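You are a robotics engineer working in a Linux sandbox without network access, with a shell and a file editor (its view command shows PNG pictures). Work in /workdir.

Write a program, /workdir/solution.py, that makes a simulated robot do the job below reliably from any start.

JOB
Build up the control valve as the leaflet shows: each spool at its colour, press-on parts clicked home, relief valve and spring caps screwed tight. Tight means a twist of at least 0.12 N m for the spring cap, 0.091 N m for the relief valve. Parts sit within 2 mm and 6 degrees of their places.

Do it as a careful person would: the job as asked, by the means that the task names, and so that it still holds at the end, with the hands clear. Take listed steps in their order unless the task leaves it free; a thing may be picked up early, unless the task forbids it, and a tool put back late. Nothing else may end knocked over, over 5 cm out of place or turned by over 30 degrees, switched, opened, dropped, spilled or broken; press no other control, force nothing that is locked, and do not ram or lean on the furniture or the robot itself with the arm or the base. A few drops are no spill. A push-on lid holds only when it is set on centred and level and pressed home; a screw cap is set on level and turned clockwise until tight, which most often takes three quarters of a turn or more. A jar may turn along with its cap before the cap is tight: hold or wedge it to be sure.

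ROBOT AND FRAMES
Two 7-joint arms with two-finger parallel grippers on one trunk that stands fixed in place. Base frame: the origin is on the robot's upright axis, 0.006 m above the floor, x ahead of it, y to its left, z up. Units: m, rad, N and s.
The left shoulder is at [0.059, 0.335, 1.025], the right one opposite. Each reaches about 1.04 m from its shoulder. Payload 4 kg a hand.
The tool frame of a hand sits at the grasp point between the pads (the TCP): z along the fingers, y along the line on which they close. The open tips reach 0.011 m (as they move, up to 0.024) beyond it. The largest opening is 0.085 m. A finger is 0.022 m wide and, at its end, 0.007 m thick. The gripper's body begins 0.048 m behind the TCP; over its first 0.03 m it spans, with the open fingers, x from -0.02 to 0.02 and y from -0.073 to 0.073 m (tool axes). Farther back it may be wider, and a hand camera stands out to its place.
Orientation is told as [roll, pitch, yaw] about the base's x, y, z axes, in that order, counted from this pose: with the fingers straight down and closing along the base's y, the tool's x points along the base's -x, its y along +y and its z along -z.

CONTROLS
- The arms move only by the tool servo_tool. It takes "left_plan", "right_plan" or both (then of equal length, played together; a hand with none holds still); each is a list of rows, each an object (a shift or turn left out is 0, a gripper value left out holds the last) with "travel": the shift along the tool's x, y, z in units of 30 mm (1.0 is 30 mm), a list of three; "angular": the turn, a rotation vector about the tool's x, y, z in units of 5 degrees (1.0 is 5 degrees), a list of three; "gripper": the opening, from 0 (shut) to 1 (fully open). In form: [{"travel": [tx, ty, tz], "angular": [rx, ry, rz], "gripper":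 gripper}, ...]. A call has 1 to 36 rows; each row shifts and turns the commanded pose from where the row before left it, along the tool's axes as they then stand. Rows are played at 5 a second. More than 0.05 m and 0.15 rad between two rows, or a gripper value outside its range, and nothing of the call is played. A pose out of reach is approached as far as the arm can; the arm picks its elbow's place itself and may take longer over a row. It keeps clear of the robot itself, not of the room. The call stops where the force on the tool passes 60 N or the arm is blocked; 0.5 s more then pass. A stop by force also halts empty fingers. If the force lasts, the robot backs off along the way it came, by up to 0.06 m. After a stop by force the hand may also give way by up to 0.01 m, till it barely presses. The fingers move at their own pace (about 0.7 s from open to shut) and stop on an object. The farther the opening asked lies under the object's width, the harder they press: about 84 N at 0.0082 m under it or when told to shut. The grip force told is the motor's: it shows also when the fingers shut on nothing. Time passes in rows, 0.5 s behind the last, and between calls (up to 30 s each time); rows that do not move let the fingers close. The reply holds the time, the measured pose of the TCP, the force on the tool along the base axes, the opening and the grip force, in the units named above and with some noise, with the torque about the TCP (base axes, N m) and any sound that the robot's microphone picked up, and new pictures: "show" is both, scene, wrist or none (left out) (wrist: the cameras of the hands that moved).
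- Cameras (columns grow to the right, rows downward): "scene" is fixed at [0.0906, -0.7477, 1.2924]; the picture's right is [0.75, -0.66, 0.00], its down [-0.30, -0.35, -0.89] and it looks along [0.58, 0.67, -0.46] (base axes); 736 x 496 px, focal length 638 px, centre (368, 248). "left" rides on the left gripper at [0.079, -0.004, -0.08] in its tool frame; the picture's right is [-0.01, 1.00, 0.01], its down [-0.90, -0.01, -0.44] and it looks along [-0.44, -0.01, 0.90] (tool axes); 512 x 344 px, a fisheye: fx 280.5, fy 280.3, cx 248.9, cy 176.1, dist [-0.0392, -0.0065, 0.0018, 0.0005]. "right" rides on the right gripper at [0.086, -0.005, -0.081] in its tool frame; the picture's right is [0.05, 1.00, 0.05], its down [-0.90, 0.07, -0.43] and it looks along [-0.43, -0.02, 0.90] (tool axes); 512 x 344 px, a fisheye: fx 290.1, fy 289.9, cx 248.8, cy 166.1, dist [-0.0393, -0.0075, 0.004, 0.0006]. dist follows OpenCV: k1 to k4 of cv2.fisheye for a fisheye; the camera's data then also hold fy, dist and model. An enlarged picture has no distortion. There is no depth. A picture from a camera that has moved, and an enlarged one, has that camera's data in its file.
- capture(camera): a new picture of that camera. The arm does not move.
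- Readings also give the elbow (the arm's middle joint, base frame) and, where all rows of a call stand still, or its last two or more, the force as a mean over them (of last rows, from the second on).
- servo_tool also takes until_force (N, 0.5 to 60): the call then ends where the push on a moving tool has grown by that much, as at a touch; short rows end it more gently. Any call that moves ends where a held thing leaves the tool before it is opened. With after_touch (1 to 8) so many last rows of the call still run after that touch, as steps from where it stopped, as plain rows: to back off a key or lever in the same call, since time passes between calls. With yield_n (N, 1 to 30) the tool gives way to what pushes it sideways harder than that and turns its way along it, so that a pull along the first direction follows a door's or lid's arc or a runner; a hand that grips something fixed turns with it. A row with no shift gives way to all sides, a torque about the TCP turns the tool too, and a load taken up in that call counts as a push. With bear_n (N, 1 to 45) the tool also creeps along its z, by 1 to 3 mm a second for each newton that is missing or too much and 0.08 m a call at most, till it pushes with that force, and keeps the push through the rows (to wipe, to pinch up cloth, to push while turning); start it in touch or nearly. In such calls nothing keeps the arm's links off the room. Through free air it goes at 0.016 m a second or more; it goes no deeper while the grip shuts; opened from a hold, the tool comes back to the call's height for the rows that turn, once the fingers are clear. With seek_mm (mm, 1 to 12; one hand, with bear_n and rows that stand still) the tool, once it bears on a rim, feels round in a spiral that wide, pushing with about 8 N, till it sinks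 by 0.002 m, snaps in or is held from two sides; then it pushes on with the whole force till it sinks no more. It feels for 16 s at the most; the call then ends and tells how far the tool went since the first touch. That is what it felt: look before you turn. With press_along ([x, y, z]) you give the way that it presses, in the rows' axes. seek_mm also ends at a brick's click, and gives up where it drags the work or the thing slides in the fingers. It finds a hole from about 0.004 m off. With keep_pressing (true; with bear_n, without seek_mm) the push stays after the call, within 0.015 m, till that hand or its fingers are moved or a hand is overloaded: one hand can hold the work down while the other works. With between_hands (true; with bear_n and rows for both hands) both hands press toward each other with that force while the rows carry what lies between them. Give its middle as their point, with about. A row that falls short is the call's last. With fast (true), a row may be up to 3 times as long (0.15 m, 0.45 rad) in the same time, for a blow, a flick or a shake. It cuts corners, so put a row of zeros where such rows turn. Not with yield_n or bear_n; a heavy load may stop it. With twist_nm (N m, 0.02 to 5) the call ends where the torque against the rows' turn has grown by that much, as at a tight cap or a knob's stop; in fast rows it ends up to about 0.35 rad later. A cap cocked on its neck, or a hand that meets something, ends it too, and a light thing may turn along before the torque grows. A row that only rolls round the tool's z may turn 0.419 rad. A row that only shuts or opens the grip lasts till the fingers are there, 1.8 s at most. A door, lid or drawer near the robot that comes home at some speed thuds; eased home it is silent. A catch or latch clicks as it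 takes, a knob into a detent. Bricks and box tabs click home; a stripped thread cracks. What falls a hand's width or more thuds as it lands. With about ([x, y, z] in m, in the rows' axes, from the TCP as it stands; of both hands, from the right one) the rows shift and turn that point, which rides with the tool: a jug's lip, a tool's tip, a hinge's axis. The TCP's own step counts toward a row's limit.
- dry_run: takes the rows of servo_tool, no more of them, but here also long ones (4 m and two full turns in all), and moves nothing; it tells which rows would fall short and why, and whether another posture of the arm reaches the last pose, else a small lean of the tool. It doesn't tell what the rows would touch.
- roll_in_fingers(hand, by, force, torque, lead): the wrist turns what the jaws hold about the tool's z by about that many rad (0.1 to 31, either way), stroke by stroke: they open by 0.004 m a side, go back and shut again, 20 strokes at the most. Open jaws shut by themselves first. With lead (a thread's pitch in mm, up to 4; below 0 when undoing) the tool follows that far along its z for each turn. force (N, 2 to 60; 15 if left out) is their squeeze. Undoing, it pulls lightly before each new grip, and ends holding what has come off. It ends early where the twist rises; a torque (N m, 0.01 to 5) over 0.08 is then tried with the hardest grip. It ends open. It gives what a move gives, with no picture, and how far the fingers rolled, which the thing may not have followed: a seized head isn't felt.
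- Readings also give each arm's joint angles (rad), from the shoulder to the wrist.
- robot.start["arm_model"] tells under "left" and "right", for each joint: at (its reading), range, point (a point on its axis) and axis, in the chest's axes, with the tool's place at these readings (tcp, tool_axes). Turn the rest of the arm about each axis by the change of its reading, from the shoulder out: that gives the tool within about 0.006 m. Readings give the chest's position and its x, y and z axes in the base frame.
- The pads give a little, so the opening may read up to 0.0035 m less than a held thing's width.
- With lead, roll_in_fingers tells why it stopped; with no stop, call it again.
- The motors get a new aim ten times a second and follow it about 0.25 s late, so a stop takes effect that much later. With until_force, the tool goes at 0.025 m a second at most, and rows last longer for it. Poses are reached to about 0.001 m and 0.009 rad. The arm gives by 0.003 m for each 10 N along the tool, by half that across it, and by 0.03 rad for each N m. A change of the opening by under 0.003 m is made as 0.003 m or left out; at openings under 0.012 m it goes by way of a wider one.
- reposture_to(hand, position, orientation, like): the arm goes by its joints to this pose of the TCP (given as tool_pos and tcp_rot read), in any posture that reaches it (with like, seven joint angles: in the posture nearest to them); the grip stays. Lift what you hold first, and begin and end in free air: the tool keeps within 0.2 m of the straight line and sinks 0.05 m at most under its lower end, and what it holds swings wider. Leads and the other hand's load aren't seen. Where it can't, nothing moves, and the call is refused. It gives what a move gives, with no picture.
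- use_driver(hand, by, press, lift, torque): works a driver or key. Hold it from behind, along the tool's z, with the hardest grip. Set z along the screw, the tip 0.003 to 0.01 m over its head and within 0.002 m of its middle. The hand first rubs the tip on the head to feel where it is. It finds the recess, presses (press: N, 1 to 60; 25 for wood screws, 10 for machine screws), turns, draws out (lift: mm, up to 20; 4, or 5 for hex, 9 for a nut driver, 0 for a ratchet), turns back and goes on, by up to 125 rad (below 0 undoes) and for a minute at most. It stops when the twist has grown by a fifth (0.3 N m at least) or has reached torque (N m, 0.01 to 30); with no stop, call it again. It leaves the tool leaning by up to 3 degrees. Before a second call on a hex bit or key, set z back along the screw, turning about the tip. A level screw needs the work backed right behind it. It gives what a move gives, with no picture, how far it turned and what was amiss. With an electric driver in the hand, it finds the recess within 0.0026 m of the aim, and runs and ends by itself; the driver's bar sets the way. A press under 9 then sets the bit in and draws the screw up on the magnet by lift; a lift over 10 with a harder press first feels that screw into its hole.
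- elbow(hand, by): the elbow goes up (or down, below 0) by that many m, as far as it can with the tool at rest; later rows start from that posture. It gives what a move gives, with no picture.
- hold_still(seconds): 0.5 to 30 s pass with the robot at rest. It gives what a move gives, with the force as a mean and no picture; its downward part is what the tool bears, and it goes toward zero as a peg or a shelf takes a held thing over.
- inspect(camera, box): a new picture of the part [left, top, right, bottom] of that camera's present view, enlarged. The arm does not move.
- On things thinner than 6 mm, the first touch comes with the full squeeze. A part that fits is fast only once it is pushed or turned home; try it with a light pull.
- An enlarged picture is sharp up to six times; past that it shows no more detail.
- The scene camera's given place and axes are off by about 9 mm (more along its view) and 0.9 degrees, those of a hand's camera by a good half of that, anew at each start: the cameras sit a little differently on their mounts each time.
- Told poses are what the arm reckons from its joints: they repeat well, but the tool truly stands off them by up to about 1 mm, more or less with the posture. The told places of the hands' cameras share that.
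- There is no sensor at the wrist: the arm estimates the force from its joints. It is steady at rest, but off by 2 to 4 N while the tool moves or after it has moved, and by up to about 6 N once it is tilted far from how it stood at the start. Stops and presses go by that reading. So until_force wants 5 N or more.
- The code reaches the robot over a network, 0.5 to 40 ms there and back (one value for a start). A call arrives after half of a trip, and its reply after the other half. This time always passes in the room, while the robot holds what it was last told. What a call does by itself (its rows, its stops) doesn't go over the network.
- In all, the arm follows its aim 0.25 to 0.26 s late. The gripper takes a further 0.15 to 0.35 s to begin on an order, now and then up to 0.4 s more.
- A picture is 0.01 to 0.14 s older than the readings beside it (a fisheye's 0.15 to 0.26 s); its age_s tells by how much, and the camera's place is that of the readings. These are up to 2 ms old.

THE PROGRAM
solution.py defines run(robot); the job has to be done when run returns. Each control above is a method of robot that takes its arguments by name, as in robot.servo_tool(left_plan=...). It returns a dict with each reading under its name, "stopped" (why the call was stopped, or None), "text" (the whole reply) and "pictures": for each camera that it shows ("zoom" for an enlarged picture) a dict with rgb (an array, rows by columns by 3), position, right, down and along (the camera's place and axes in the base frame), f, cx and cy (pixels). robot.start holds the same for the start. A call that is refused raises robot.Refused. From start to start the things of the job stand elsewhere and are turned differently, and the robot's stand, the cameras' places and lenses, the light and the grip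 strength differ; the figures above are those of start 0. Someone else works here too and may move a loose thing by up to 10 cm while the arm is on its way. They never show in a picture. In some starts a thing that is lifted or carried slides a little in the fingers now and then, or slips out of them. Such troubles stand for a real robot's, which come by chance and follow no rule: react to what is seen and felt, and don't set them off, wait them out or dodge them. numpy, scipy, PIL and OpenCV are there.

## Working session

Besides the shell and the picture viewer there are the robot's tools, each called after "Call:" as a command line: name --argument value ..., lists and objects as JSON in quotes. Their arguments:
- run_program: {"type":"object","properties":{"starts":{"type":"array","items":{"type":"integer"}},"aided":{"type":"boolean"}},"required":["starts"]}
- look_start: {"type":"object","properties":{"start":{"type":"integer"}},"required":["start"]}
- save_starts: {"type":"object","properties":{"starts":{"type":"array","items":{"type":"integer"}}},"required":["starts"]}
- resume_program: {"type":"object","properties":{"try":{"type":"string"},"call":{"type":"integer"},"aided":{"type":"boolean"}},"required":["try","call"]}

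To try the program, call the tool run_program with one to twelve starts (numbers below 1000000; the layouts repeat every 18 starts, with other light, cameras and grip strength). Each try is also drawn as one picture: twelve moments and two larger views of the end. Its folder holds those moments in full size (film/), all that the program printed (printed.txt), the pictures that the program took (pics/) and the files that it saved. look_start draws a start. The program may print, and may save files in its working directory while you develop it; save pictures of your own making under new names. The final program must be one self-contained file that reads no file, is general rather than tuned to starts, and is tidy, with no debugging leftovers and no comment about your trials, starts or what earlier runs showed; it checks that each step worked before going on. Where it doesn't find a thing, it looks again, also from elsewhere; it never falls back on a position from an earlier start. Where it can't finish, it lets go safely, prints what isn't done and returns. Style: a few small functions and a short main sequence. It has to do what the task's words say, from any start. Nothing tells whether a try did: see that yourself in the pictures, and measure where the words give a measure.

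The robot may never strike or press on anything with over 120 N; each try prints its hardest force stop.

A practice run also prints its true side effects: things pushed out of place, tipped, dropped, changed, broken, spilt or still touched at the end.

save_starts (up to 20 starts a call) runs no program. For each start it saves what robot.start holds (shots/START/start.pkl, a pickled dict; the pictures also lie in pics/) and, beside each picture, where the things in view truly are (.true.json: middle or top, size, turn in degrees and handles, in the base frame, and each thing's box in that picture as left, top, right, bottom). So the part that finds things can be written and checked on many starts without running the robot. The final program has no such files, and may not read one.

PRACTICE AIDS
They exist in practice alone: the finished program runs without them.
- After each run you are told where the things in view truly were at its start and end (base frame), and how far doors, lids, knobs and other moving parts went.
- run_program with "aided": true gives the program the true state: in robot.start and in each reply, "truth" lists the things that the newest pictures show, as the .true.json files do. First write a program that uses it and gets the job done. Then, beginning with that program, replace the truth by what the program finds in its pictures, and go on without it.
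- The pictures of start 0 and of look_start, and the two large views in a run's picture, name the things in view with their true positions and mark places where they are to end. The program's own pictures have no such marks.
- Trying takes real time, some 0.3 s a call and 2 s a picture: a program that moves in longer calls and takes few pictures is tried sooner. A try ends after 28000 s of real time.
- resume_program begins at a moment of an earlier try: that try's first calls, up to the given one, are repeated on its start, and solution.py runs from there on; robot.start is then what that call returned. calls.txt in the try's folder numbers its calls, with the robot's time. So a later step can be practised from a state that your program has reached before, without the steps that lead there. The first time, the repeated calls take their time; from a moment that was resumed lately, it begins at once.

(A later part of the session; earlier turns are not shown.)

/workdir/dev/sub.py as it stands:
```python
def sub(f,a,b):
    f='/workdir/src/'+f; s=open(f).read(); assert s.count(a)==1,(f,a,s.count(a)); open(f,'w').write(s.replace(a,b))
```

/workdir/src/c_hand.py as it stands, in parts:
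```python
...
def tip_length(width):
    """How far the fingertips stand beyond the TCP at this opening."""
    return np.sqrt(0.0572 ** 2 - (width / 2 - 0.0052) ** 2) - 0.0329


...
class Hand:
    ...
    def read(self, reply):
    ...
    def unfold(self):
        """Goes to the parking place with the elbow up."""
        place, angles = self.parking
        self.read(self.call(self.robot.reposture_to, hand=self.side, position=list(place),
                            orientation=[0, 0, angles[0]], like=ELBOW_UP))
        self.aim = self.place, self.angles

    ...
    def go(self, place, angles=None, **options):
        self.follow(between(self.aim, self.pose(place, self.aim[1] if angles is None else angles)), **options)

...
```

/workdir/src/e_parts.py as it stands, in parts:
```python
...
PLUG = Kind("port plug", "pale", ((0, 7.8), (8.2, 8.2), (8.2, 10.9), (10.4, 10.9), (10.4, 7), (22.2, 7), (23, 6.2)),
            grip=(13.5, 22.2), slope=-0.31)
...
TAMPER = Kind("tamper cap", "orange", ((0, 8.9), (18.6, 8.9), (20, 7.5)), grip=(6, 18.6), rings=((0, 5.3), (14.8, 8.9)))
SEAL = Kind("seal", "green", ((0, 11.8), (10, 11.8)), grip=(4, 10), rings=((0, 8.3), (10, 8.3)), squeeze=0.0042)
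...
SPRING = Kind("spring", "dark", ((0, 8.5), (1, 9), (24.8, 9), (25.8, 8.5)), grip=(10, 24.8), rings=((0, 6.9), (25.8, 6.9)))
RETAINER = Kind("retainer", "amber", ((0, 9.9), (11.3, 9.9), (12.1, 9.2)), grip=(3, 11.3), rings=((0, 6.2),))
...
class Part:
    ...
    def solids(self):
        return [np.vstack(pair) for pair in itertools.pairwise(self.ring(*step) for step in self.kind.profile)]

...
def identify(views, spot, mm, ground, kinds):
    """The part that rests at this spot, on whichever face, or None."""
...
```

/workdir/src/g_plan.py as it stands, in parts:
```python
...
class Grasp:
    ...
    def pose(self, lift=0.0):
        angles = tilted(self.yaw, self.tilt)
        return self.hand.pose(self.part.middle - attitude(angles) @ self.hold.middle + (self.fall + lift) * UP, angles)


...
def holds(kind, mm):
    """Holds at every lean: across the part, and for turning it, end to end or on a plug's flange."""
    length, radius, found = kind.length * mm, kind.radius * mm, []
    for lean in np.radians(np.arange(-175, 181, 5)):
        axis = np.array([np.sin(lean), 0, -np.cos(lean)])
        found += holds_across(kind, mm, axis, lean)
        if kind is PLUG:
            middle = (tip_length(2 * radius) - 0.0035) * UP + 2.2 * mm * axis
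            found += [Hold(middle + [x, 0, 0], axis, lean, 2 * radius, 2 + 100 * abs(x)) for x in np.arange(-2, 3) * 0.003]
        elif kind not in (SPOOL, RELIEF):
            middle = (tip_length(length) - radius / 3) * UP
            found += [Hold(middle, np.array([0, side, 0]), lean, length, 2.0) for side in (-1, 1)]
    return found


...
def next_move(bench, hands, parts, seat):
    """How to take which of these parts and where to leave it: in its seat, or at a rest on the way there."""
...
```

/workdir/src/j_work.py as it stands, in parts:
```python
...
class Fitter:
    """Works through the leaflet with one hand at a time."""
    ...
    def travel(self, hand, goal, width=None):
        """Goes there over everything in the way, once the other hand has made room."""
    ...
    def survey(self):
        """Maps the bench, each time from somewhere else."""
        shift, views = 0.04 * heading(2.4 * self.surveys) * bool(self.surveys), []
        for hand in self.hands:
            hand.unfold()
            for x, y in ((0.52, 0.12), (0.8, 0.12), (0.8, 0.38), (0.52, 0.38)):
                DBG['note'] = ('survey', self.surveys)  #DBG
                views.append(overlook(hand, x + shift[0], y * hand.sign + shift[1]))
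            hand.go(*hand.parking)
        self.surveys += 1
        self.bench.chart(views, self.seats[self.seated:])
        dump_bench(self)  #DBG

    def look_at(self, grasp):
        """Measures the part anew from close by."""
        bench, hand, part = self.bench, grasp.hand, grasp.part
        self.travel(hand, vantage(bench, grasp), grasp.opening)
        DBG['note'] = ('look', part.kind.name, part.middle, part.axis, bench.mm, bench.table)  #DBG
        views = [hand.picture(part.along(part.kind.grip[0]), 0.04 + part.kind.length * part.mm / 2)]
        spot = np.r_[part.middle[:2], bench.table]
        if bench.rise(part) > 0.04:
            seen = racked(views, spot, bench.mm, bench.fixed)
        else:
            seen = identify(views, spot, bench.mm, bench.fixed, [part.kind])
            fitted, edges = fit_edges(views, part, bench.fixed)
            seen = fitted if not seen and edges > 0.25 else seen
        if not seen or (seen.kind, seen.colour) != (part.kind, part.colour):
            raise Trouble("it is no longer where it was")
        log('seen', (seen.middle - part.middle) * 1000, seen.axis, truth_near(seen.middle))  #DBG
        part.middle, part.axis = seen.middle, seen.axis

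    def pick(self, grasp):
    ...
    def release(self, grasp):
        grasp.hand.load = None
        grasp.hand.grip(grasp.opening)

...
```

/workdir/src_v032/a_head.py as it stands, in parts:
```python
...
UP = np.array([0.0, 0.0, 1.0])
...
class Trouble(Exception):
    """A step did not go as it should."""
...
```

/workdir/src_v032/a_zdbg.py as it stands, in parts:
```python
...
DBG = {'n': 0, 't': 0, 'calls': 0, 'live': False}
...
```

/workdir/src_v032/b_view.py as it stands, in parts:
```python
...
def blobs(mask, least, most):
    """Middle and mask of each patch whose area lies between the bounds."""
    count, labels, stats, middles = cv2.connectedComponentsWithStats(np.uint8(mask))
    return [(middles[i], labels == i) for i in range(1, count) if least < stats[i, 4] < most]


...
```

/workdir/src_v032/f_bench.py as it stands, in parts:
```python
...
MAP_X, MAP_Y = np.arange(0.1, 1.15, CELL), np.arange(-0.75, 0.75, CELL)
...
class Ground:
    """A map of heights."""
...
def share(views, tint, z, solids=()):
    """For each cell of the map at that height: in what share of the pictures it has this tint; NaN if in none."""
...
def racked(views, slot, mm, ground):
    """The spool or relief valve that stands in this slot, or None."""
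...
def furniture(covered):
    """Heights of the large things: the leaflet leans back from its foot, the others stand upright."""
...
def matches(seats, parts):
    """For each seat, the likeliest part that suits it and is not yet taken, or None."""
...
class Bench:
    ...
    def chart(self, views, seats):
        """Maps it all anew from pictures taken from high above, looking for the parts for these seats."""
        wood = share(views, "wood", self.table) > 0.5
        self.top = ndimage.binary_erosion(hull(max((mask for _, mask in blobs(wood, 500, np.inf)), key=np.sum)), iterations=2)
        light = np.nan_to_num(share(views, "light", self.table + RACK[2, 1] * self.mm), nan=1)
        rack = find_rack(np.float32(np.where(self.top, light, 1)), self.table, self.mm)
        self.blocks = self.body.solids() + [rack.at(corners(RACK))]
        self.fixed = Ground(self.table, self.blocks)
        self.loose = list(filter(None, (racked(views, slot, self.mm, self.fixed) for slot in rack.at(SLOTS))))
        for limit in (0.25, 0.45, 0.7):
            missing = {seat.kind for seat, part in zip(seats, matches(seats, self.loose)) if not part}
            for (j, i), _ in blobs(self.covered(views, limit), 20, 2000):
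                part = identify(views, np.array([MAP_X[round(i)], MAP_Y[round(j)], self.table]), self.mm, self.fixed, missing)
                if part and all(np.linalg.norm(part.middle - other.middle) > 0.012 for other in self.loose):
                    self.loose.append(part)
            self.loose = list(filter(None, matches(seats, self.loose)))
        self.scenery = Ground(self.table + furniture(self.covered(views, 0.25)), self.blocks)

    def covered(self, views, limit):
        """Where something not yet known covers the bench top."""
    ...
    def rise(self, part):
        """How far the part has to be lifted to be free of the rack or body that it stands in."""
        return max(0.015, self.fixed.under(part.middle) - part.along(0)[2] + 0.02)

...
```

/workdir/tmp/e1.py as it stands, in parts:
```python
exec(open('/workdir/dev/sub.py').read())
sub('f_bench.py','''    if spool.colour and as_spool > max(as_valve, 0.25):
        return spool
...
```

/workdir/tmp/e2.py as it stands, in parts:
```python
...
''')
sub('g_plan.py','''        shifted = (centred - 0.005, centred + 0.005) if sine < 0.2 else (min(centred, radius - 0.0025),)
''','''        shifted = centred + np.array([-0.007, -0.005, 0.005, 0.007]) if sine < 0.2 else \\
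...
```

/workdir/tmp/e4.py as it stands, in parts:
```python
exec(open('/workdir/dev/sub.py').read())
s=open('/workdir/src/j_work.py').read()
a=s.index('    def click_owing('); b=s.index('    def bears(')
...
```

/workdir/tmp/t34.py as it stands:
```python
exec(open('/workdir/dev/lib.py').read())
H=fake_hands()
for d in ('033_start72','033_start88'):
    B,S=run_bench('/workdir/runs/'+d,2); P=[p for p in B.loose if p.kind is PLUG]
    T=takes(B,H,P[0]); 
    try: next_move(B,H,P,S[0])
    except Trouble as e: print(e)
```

```bash
cd /workdir && python3 - <<'E'
exec(open('/workdir/dev/sub.py').read())
sub('j_work.py','''            hand.unfold()
            for x, y in ((0.52, 0.12)''','''            for x, y in ((0.52, 0.12)''')
sub('j_work.py','''y * hand.sign + shift[1]))
            hand.go(*hand.parking)
''','''y * hand.sign + shift[1]))
            hand.unfold()
''')
sub('g_plan.py','(tip_length(2 * radius) - 0.0035) * UP','(tip_length(2 * radius) - 0.003) * UP')
sub('g_plan.py','np.arange(-2, 3) * 0.003]','np.arange(-3, 4) * 0.002]')
sub('f_bench.py','''            missing = {seat.kind for seat, part in zip(seats, matches(seats, self.loose)) if not part}
            for (j, i), _ in blobs(self.covered(views, limit), 20, 2000):
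                part = identify(views, np.array([MAP_X[round(i)], MAP_Y[round(j)], self.table]), self.mm, self.fixed, missing)
                if part and all(np.linalg.norm(part.middle - other.middle) > 0.012 for other in self.loose):
                    self.loose.append(part)
            self.loose = list(filter(None, matches(seats, self.loose)))
        self.scenery = Ground(self.table + furniture(self.covered(views, 0.25)), self.blocks)
''','''            self.search(views, seats, self.covered(views, limit), self.table)
        fitted = [solid for part in self.fitted for solid in part.solids()]
        for kind, z in itertools.product(self.missing(seats), np.unique(self.fixed.heights)[1:]):
            self.search(views, seats, (self.fixed.heights == z) & (share(views, kind.tint, z + 0.005, fitted) > 0.7), z)
        self.scenery = Ground(self.table + furniture(self.covered(views, 0.25)), self.blocks)

    def missing(self, seats):
        return {seat.kind for seat, part in zip(seats, matches(seats, self.loose)) if not part}

    def search(self, views, seats, mask, z):
        """Looks for the missing parts in the patches of this map, resting at that height."""
        kinds = self.missing(seats)
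        for (j, i), _ in blobs(mask, 20, 2000):
            part = identify(views, np.array([MAP_X[round(i)], MAP_Y[round(j)], z]), self.mm, self.fixed, kinds)
            if part and all(np.linalg.norm(part.middle - other.middle) > 0.012 for other in self.loose + self.fitted):
                self.loose.append(part)
        self.loose = list(filter(None, matches(seats, self.loose)))
''')
sub('j_work.py','''        spot = np.r_[part.middle[:2], bench.table]
        if bench.rise(part) > 0.04:
            seen = racked(views, spot, bench.mm, bench.fixed)
        else:
''','''        if bench.rise(part) > 0.04:
            seen = racked(views, np.r_[part.middle[:2], bench.table], bench.mm, bench.fixed)
        else:
            spot = np.r_[part.middle[:2], np.vstack(part.solids())[:, 2].min()]
''')
E
python3 tmp/t34.py | cut -c1-60
cat > tmp/x_top.py <<'E'


_bring = Fitter.bring
def bring(self, seat):
    pos = np.array(DBG['robot'].start['pictures']['scene']['position'])
    if 'drops' not in DBG:
        rng = DBG['rng'] = np.random.default_rng(int(abs(pos * [1, 7, 31]).sum() * 1e4))
        DBG['drops'] = [(PLUG, TAMPER, SEAL, RETAINER, SPRING)[i] for i in rng.permutation(5)[:3]]
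    if seat.kind not in DBG['drops']:
        return _bring(self, seat)
    DBG['drops'].remove(seat.kind); rng = DBG['rng']; bench = self.bench
    where = np.array([[-30, 29, 0], [-32, 126, 0], [5, 87, 0], [5, -29, 0], [5, 29, 0]][rng.integers(5 if seat.kind in (PLUG, SEAL, TAMPER) else 2)], float)
    fake = replace(seat, where=where, rest=4)
    take, _ = next_move(bench, self.hands, list(filter(seat.suits, bench.loose)), fake)
    self.look_at(take); take, leave = next_move(bench, self.hands, [take.part], fake); self.pick(take)
    self.travel(take.hand, leave.pose(0.002))
    self.release(leave); take.hand.go(take.hand.aim[0] + 0.06 * UP)
    raise Trouble(f"TEST let go at {where}")
Fitter.bring = bring
E
bash dev/build.sh tmp/x_top.py
```

```text
MOVE port plug right cost 23.0 lean 110 hc 2.0 | [ 0.617 -0.
MOVE port plug right cost 23.6 lean 110 hc 2.0 | [ 0.507 -0.
```

Call:
run_program --starts '[54,55,56,58,60]' --aided true

```text
start 54: the program ran to its end; ended at 1657 s after 697 calls; force stops 0; side effects: none; picture: runs/036_start54/film.png
truly, at the start (base frame, m): red-collared spool middle [0.706, 0.294, 0.799], turned -15.0 degrees; centring spring middle [0.739, 0.437, 0.746], turned -70.0 degrees; yellow-collared spool middle [0.713, 0.248, 0.799], turned 125.0 degrees; centring spring middle [0.493, -0.138, 0.746], turned -48.0 degrees; blue-collared spool middle [0.699, 0.339, 0.799], turned -85.0 degrees; centring spring middle [0.465, 0.14, 0.746], turned -126.0 degrees; port plug middle [0.641, 0.121, 0.745], turned 74.0 degrees; port plug middle [0.592, -0.326, 0.745], turned -153.0 degrees; relief valve middle [0.72, 0.202, 0.803], turned 56.0 degrees; tamper cap middle [0.496, -0.232, 0.744], turned 143.0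 degrees; spool seal middle [0.579, -0.419, 0.739], turned 175.0 degrees; spool seal middle [0.58, 0.002, 0.739], turned 6.0 degrees; spool seal middle [0.537, 0.305, 0.739], turned -39.0 degrees; spring retainer middle [0.551, 0.088, 0.74], turned -62.0 degrees; spring retainer middle [0.491, 0.001, 0.74], turned 93.0 degrees; spring cap middle [0.749, -0.23, 0.751], turned -41.0 degrees
truly, at the end (base frame, m): red-collared spool middle [0.66, -0.024, 0.817], turned -14.0 degrees; centring spring middle [0.66, -0.024, 0.858], turned -70.0 degrees; centring spring middle [0.664, -0.078, 0.858], turned -49.0 degrees; blue-collared spool middle [0.667, -0.132, 0.817], turned -84.0 degrees; centring spring middle [0.634, -0.055, 0.844], turned 165.0 degrees; port plug middle [0.628, 0.0, 0.835], turned 104.0 degrees; port plug middle [0.635, -0.107, 0.835], turned 132.0 degrees; relief valve middle [0.656, 0.029, 0.83], turned -59.0 degrees; tamper cap middle [0.656, 0.029, 0.855], turned 172.0 degrees; spool seal middle [0.664, -0.078, 0.836], turned 86.0 degrees; spool seal middle [0.66, -0.025, 0.836], turned -8.0 degrees; spring retainer middle [0.66, -0.024, 0.876], turned -107.0 degrees; spring retainer middle [0.667, -0.132, 0.876], turned 93.0 degrees; spring cap middle [0.667, -0.132, 0.86], turned -86.0 degrees; spring cap middle [0.66, -0.025, 0.86], turned -78.0 degrees; spring cap middle [0.664, -0.078, 0.86], turned 61.0 degrees
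tamper cap: TEST let go at [ 5. 29.  0.]
seal: TEST let go at [-32. 126.   0.]
spring: TEST let go at [-30.  29.   0.]
The valve is built up.

start 55: the program ran to its end; ended at 1993 s after 823 calls; force stops 0; side effects: sv cap on the floor; picture: runs/036_start55/film.png
truly, at the start (base frame, m): red-collared spool middle [0.724, 0.217, 0.811], turned -120.0 degrees; centring spring middle [0.49, -0.144, 0.755], turned 109.0 degrees; yellow-collared spool middle [0.736, 0.12, 0.811], turned -62.0 degrees; centring spring middle [0.589, -0.249, 0.755], turned -27.0 degrees; blue-collared spool middle [0.73, 0.169, 0.811], turned -82.0 degrees; centring spring middle [0.473, 0.187, 0.755], turned -22.0 degrees; port plug middle [0.634, 0.154, 0.754], turned 27.0 degrees; port plug middle [0.622, 0.108, 0.754], turned 4.0 degrees; relief valve middle [0.742, 0.071, 0.815], turned 14.0 degrees; tamper cap middle [0.52, -0.386, 0.752], turned 173.0 degrees; spool seal middle [0.56, -0.166, 0.747], turned -125.0 degrees; spool seal middle [0.592, -0.473, 0.747], turned -34.0 degrees; spool seal middle [0.537, -0.067, 0.747], turned 4.0 degrees; spring retainer middle [0.544, -0.125, 0.748], turned -100.0 degrees; spring retainer middle [0.57, 0.057, 0.748], turned -138.0 degrees; spring retainer middle [0.484, 0.003, 0.748], turned 103.0 degrees
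truly, at the end (base frame, m): red-collared spool middle [0.651, -0.029, 0.83], turned -120.0 degrees; centring spring middle [0.652, -0.029, 0.874], turned 125.0 degrees; yellow-collared spool middle [0.651, -0.085, 0.83], turned -63.0 degrees; centring spring middle [0.651, -0.142, 0.874], turned -27.0 degrees; blue-collared spool middle [0.651, -0.143, 0.83], turned -82.0 degrees; centring spring middle [0.651, -0.086, 0.874], turned -22.0 degrees; port plug middle [0.619, 0.0, 0.849], turned 57.0 degrees; port plug middle [0.618, -0.114, 0.849], turned -85.0 degrees; relief valve middle [0.652, 0.028, 0.844], turned -139.0 degrees; tamper cap middle [0.652, 0.028, 0.869], turned 158.0 degrees; spool seal middle [0.651, -0.086, 0.851], turned -90.0 degrees; spool seal middle [0.651, -0.029, 0.851], turned 32.0 degrees; spool seal middle [0.65, -0.143, 0.851], turned -35.0 degrees; spring retainer middle [0.651, -0.143, 0.893], turned -175.0 degrees; spring retainer middle [0.651, -0.085, 0.893], turned 161.0 degrees; spring retainer middle [0.651, -0.029, 0.893], turned 11.0 degrees
seal: TEST let go at [ 5. 29.  0.]
spring: TEST let go at [-32. 126.   0.]
retainer: TEST let go at [-30.  29.   0.]
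retainer: no hand can take it there
retainer: no hand can take it there
retainer: no hand can take it there
spring cap: it slipped out of the fingers
spring cap: it does not show on the bench
spring cap: it does not show on the bench
spring cap: it does not show on the bench
spring cap: it does not show on the bench
spring cap: it does not show on the bench
Stopped: the spring cap could not be fitted. Not done: spring cap.

start 56: the program ran to its end; ended at 2221 s after 929 calls; force stops 0; side effects: none; picture: runs/036_start56/film.png
truly, at the start (base frame, m): red-collared spool middle [0.564, 0.322, 0.805], turned -1.0 degrees; centring spring middle [0.516, -0.042, 0.746], turned 1.0 degrees; yellow-collared spool middle [0.561, 0.374, 0.805], turned -146.0 degrees; centring spring middle [0.758, 0.287, 0.746], turned 173.0 degrees; blue-collared spool middle [0.558, 0.425, 0.805], turned -99.0 degrees; centring spring middle [0.537, -0.178, 0.746], turned 89.0 degrees; port plug middle [0.438, 0.188, 0.744], turned 3.0 degrees; port plug middle [0.57, -0.193, 0.744], turned -103.0 degrees; relief valve middle [0.567, 0.271, 0.809], turned -148.0 degrees; tamper cap middle [0.667, 0.304, 0.743], turned -178.0 degrees; spool seal middle [0.498, 0.038, 0.738], turned -76.0 degrees; spool seal middle [0.68, -0.079, 0.738], turned 61.0 degrees; spool seal middle [0.557, -0.1, 0.738], turned 126.0 degrees; spring retainer middle [0.755, -0.104, 0.739], turned 120.0 degrees; spring retainer middle [0.433, 0.377, 0.739], turned 153.0 degrees; spring retainer middle [0.483, 0.133, 0.739], turned -33.0 degrees
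truly, at the end (base frame, m): red-collared spool middle [0.599, 0.112, 0.824], turned 0.0 degrees; centring spring middle [0.576, 0.075, 0.854], turned 45.0 degrees; yellow-collared spool middle [0.613, 0.055, 0.824], turned -146.0 degrees; centring spring middle [0.598, 0.112, 0.871], turned 97.0 degrees; blue-collared spool middle [0.627, -0.004, 0.824], turned -99.0 degrees; centring spring middle [0.613, 0.055, 0.871], turned 88.0 degrees; port plug middle [0.587, 0.017, 0.845], turned 94.0 degrees; port plug middle [0.558, 0.134, 0.845], turned -103.0 degrees; relief valve middle [0.584, 0.171, 0.839], turned 24.0 degrees; tamper cap middle [0.584, 0.171, 0.866], turned -175.0 degrees; spool seal middle [0.627, -0.004, 0.846], turned -105.0 degrees; spool seal middle [0.599, 0.113, 0.846], turned 73.0 degrees; spring retainer middle [0.598, 0.112, 0.891], turned 120.0 degrees; spring retainer middle [0.627, -0.004, 0.891], turned 124.0 degrees; spring retainer middle [0.613, 0.055, 0.891], turned -2.0 degrees; spring cap middle [0.446, 0.275, 0.752], turned 90.0 degrees
port plug: TEST let go at [-32. 126.   0.]
tamper cap: the fingers did not close on it
seal: TEST let go at [  5. -29.   0.]
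spring: TEST let go at [-30.  29.   0.]
spring cap: the right arm was stopped on its way
spring cap: the right arm was stopped on its way
spring cap: the right arm was stopped on its way
spring cap: the right arm was stopped on its way
spring cap: the right arm was stopped on its way
spring cap: the right arm was stopped on its way
Stopped: the spring cap could not be fitted. Not done: spring cap.

start 58: the program ran to its end; ended at 1570 s after 667 calls; force stops 0; side effects: none; picture: runs/036_start58/film.png
truly, at the start (base frame, m): red-collared spool middle [0.669, 0.228, 0.808], turned 7.0 degrees; centring spring middle [0.562, 0.417, 0.746], turned 116.0 degrees; yellow-collared spool middle [0.673, 0.336, 0.808], turned 116.0 degrees; centring spring middle [0.826, 0.373, 0.746], turned 51.0 degrees; blue-collared spool middle [0.671, 0.282, 0.808], turned -20.0 degrees; centring spring middle [0.586, 0.248, 0.746], turned -47.0 degrees; port plug middle [0.58, -0.187, 0.745], turned -144.0 degrees; port plug middle [0.621, -0.31, 0.745], turned 57.0 degrees; relief valve middle [0.668, 0.174, 0.812], turned -154.0 degrees; tamper cap middle [0.393, -0.281, 0.743], turned 164.0 degrees; spool seal middle [0.553, 0.345, 0.738], turned 17.0 degrees; spool seal middle [0.474, 0.092, 0.738], turned -133.0 degrees; spool seal middle [0.41, -0.086, 0.738], turned -43.0 degrees; spring retainer middle [0.669, -0.025, 0.739], turned 174.0 degrees; spring retainer middle [0.467, -0.035, 0.739], turned 68.0 degrees; spring retainer middle [0.396, -0.322, 0.739], turned -61.0 degrees
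truly, at the end (base frame, m): red-collared spool middle [0.586, 0.033, 0.829], turned 9.0 degrees; centring spring middle [0.573, -0.091, 0.877], turned 113.0 degrees; yellow-collared spool middle [0.58, -0.03, 0.829], turned 117.0 degrees; centring spring middle [0.587, 0.033, 0.877], turned 51.0 degrees; blue-collared spool middle [0.572, -0.092, 0.829], turned -21.0 degrees; centring spring middle [0.58, -0.029, 0.877], turned -52.0 degrees; port plug middle [0.555, 0.068, 0.85], turned -130.0 degrees; port plug middle [0.54, -0.057, 0.85], turned -3.0 degrees; relief valve middle [0.594, 0.095, 0.844], turned -18.0 degrees; tamper cap middle [0.594, 0.095, 0.872], turned 163.0 degrees; spool seal middle [0.579, -0.03, 0.851], turned 75.0 degrees; spool seal middle [0.572, -0.092, 0.851], turned -151.0 degrees; spool seal middle [0.587, 0.033, 0.851], turned -45.0 degrees; spring retainer middle [0.572, -0.092, 0.898], turned 38.0 degrees; spring retainer middle [0.586, 0.033, 0.898], turned -17.0 degrees; spring cap middle [0.572, -0.092, 0.879], turned -90.0 degrees
tamper cap: TEST let go at [ 5. 29.  0.]
seal: TEST let go at [ 5. 29.  0.]
retainer: TEST let go at [-30.  29.   0.]
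The valve is built up.

start 60: the program ran to its end; ended at 1565 s after 673 calls; force stops 0; side effects: none; picture: runs/036_start60/film.png
truly, at the start (base frame, m): blue-collared spool middle [0.691, 0.28, 0.799], turned -56.0 degrees; centring spring middle [0.501, -0.313, 0.744], turned -130.0 degrees; yellow-collared spool middle [0.616, 0.22, 0.799], turned -127.0 degrees; centring spring middle [0.458, -0.314, 0.744], turned 36.0 degrees; red-collared spool middle [0.654, 0.25, 0.799], turned 158.0 degrees; centring spring middle [0.556, -0.013, 0.744], turned 29.0 degrees; port plug middle [0.603, -0.452, 0.743], turned -19.0 degrees; port plug middle [0.6, 0.351, 0.743], turned 142.0 degrees; relief valve middle [0.578, 0.19, 0.803], turned 58.0 degrees; tamper cap middle [0.673, 0.38, 0.741], turned 45.0 degrees; spool seal middle [0.503, -0.055, 0.737], turned -58.0 degrees; spool seal middle [0.559, -0.158, 0.737], turned 152.0 degrees; spool seal middle [0.5, 0.07, 0.737], turned -17.0 degrees; spring retainer middle [0.451, -0.03, 0.738], turned 3.0 degrees; spring retainer middle [0.536, 0.381, 0.738], turned -10.0 degrees; spring retainer middle [0.847, 0.116, 0.738], turned -68.0 degrees
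truly, at the end (base frame, m): blue-collared spool middle [0.647, -0.056, 0.817], turned -57.0 degrees; centring spring middle [0.647, -0.056, 0.86], turned -130.0 degrees; yellow-collared spool middle [0.644, -0.112, 0.817], turned -126.0 degrees; centring spring middle [0.617, -0.082, 0.845], turned 8.0 degrees; red-collared spool middle [0.641, -0.167, 0.817], turned 127.0 degrees; centring spring middle [0.644, -0.112, 0.86], turned -16.0 degrees; port plug middle [0.611, -0.137, 0.836], turned -61.0 degrees; port plug middle [0.617, -0.026, 0.836], turned 172.0 degrees; relief valve middle [0.65, 0.0, 0.831], turned -6.0 degrees; tamper cap middle [0.65, 0.0, 0.856], turned -58.0 degrees; spool seal middle [0.644, -0.111, 0.837], turned -119.0 degrees; spool seal middle [0.647, -0.056, 0.837], turned 105.0 degrees; spool seal middle [0.641, -0.167, 0.837], turned -78.0 degrees; spring retainer middle [0.641, -0.167, 0.879], turned 3.0 degrees; spring retainer middle [0.644, -0.112, 0.879], turned 20.0 degrees; spring retainer middle [0.647, -0.056, 0.879], turned -69.0 degrees
port plug: TEST let go at [ 5. 87.  0.]
tamper cap: TEST let go at [  5. -29.   0.]
spring: TEST let go at [-30.  29.   0.]
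The valve is built up.
```

```bash
cd /workdir && ls && wc -l src/*.py && cat dev/build.sh && python3 dev/sum2.py runs/036_* | cut -c1-220 | head -150
```

```text
__pycache__
dev
pics
runs
shots
solution.py
src
src_v026
src_v032
start0
tmp
   52 src/a_head.py
   64 src/a_zdbg.py
  120 src/b_view.py
  258 src/c_hand.py
  123 src/d_valve.py
  166 src/e_parts.py
  159 src/f_bench.py
  189 src/g_plan.py
   46 src/h_seat.py
   61 src/i_look.py
  306 src/j_work.py
 1544 total
#!/bin/bash
# build.sh [extra file] : debug build
cd /workdir; cat src/*.py $1 > solution.py; python3 -m py_compile solution.py
## 036_start54 T22.2(0.45/1) 
  !!#165 tamper cap TEST let go at [ 5. 29.  0.]: cap#202:f1.1c cap#206:f1.3c 
  !!#217 seal TEST let go at [-32. 126.   0.]: <#301 move aside retainer True> SEEK(spoo#331) 
  !!#372 spring TEST let go at [-30.  29.   0.]: <#396 stock: seated True> T22.4(0.56/2) T22.3(0.66/2) T22.4(0.44/2) V19[(3, '1.3'), (10, '-0.2!'), (14, '0.1!'), (16, '-0.1!')]  END 1657s
## 036_start55 T22.5(0.36/4) 
  !!#186 seal TEST let go at [ 5. 29.  0.]: 
  !!#323 spring TEST let go at [-32. 126.   0.]: 
  !!#398 retainer TEST let go at [-30.  29.   0.]: 
  !!#460 retainer no hand can take it there: 
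  !!#480 retainer no hand can take it there: <#498 move aside retainer False> 
  !!#498 retainer no hand can take it there: T22.8(0.56/2) T22.6(0.51/3) HEARD#692: thud, 
  !!#692 spring cap it slipped out of the fingers: cap#717:f-6.2c <#717 stock: seated False> 
  !!#717 spring cap it does not show on the bench: cap#741:f-6.1c <#741 stock: seated False> 
  !!#741 spring cap it does not show on the bench: cap#765:f-7.2c <#765 stock: seated False> 
  !!#765 spring cap it does not show on the bench: cap#789:f-6.3c <#789 stock: seated False> 
  !!#789 spring cap it does not show on the bench: cap#814:f-5.3c <#814 stock: seated False> 
  !!#814 spring cap it does not show on the bench: V16  END 1992s
## 036_start56 
  !!#65 port plug TEST let go at [-32. 126.   0.]: T21.3(0.35/9) 
  !!#198 tamper cap the fingers did not close on it: 
  !!#246 seal TEST let go at [  5. -29.   0.]: SEEK(spoo#366) 
  !!#379 spring TEST let go at [-30.  29.   0.]: <#403 stock: seated True> T21.6(0.92/3) T21.3(0.40/9) 
  !!#677 spring cap the right arm was stopped on its way: 
  !!#713 spring cap the right arm was stopped on its way: <#740 move aside spring cap True> 
  !!#777 spring cap the right arm was stopped on its way: 
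  !!#813 spring cap the right arm was stopped on its way: <#840 move aside spring cap True> 
  !!#877 spring cap the right arm was stopped on its way: 
  !!#913 spring cap the right arm was stopped on its way: V16[(10, '0.6!')]  END 2221s
## 036_start58 T22.2(0.49/1) 
  !!#167 tamper cap TEST let go at [ 5. 29.  0.]: 
  !!#220 seal TEST let go at [ 5. 29.  0.]: SEEK(spoo#349) 
  !!#401 retainer TEST let go at [-30.  29.   0.]: T22.3(0.50/2) T22.3(0.48/1) T22.3(0.41/2) V16  END 1570s
## 036_start60 
  !!#67 port plug TEST let go at [ 5. 87.  0.]: T19.9(0.43/1) 
  !!#193 tamper cap TEST let go at [  5. -29.   0.]: cap#234:f-0.9c 
  !!#355 spring TEST let go at [-30.  29.   0.]: <#379 stock: seated True> T19.8(0.50/5) T19.5(0.47/10) T20.0(0.40/2) V16[(10, '-0.1!')]  END 1564s
```

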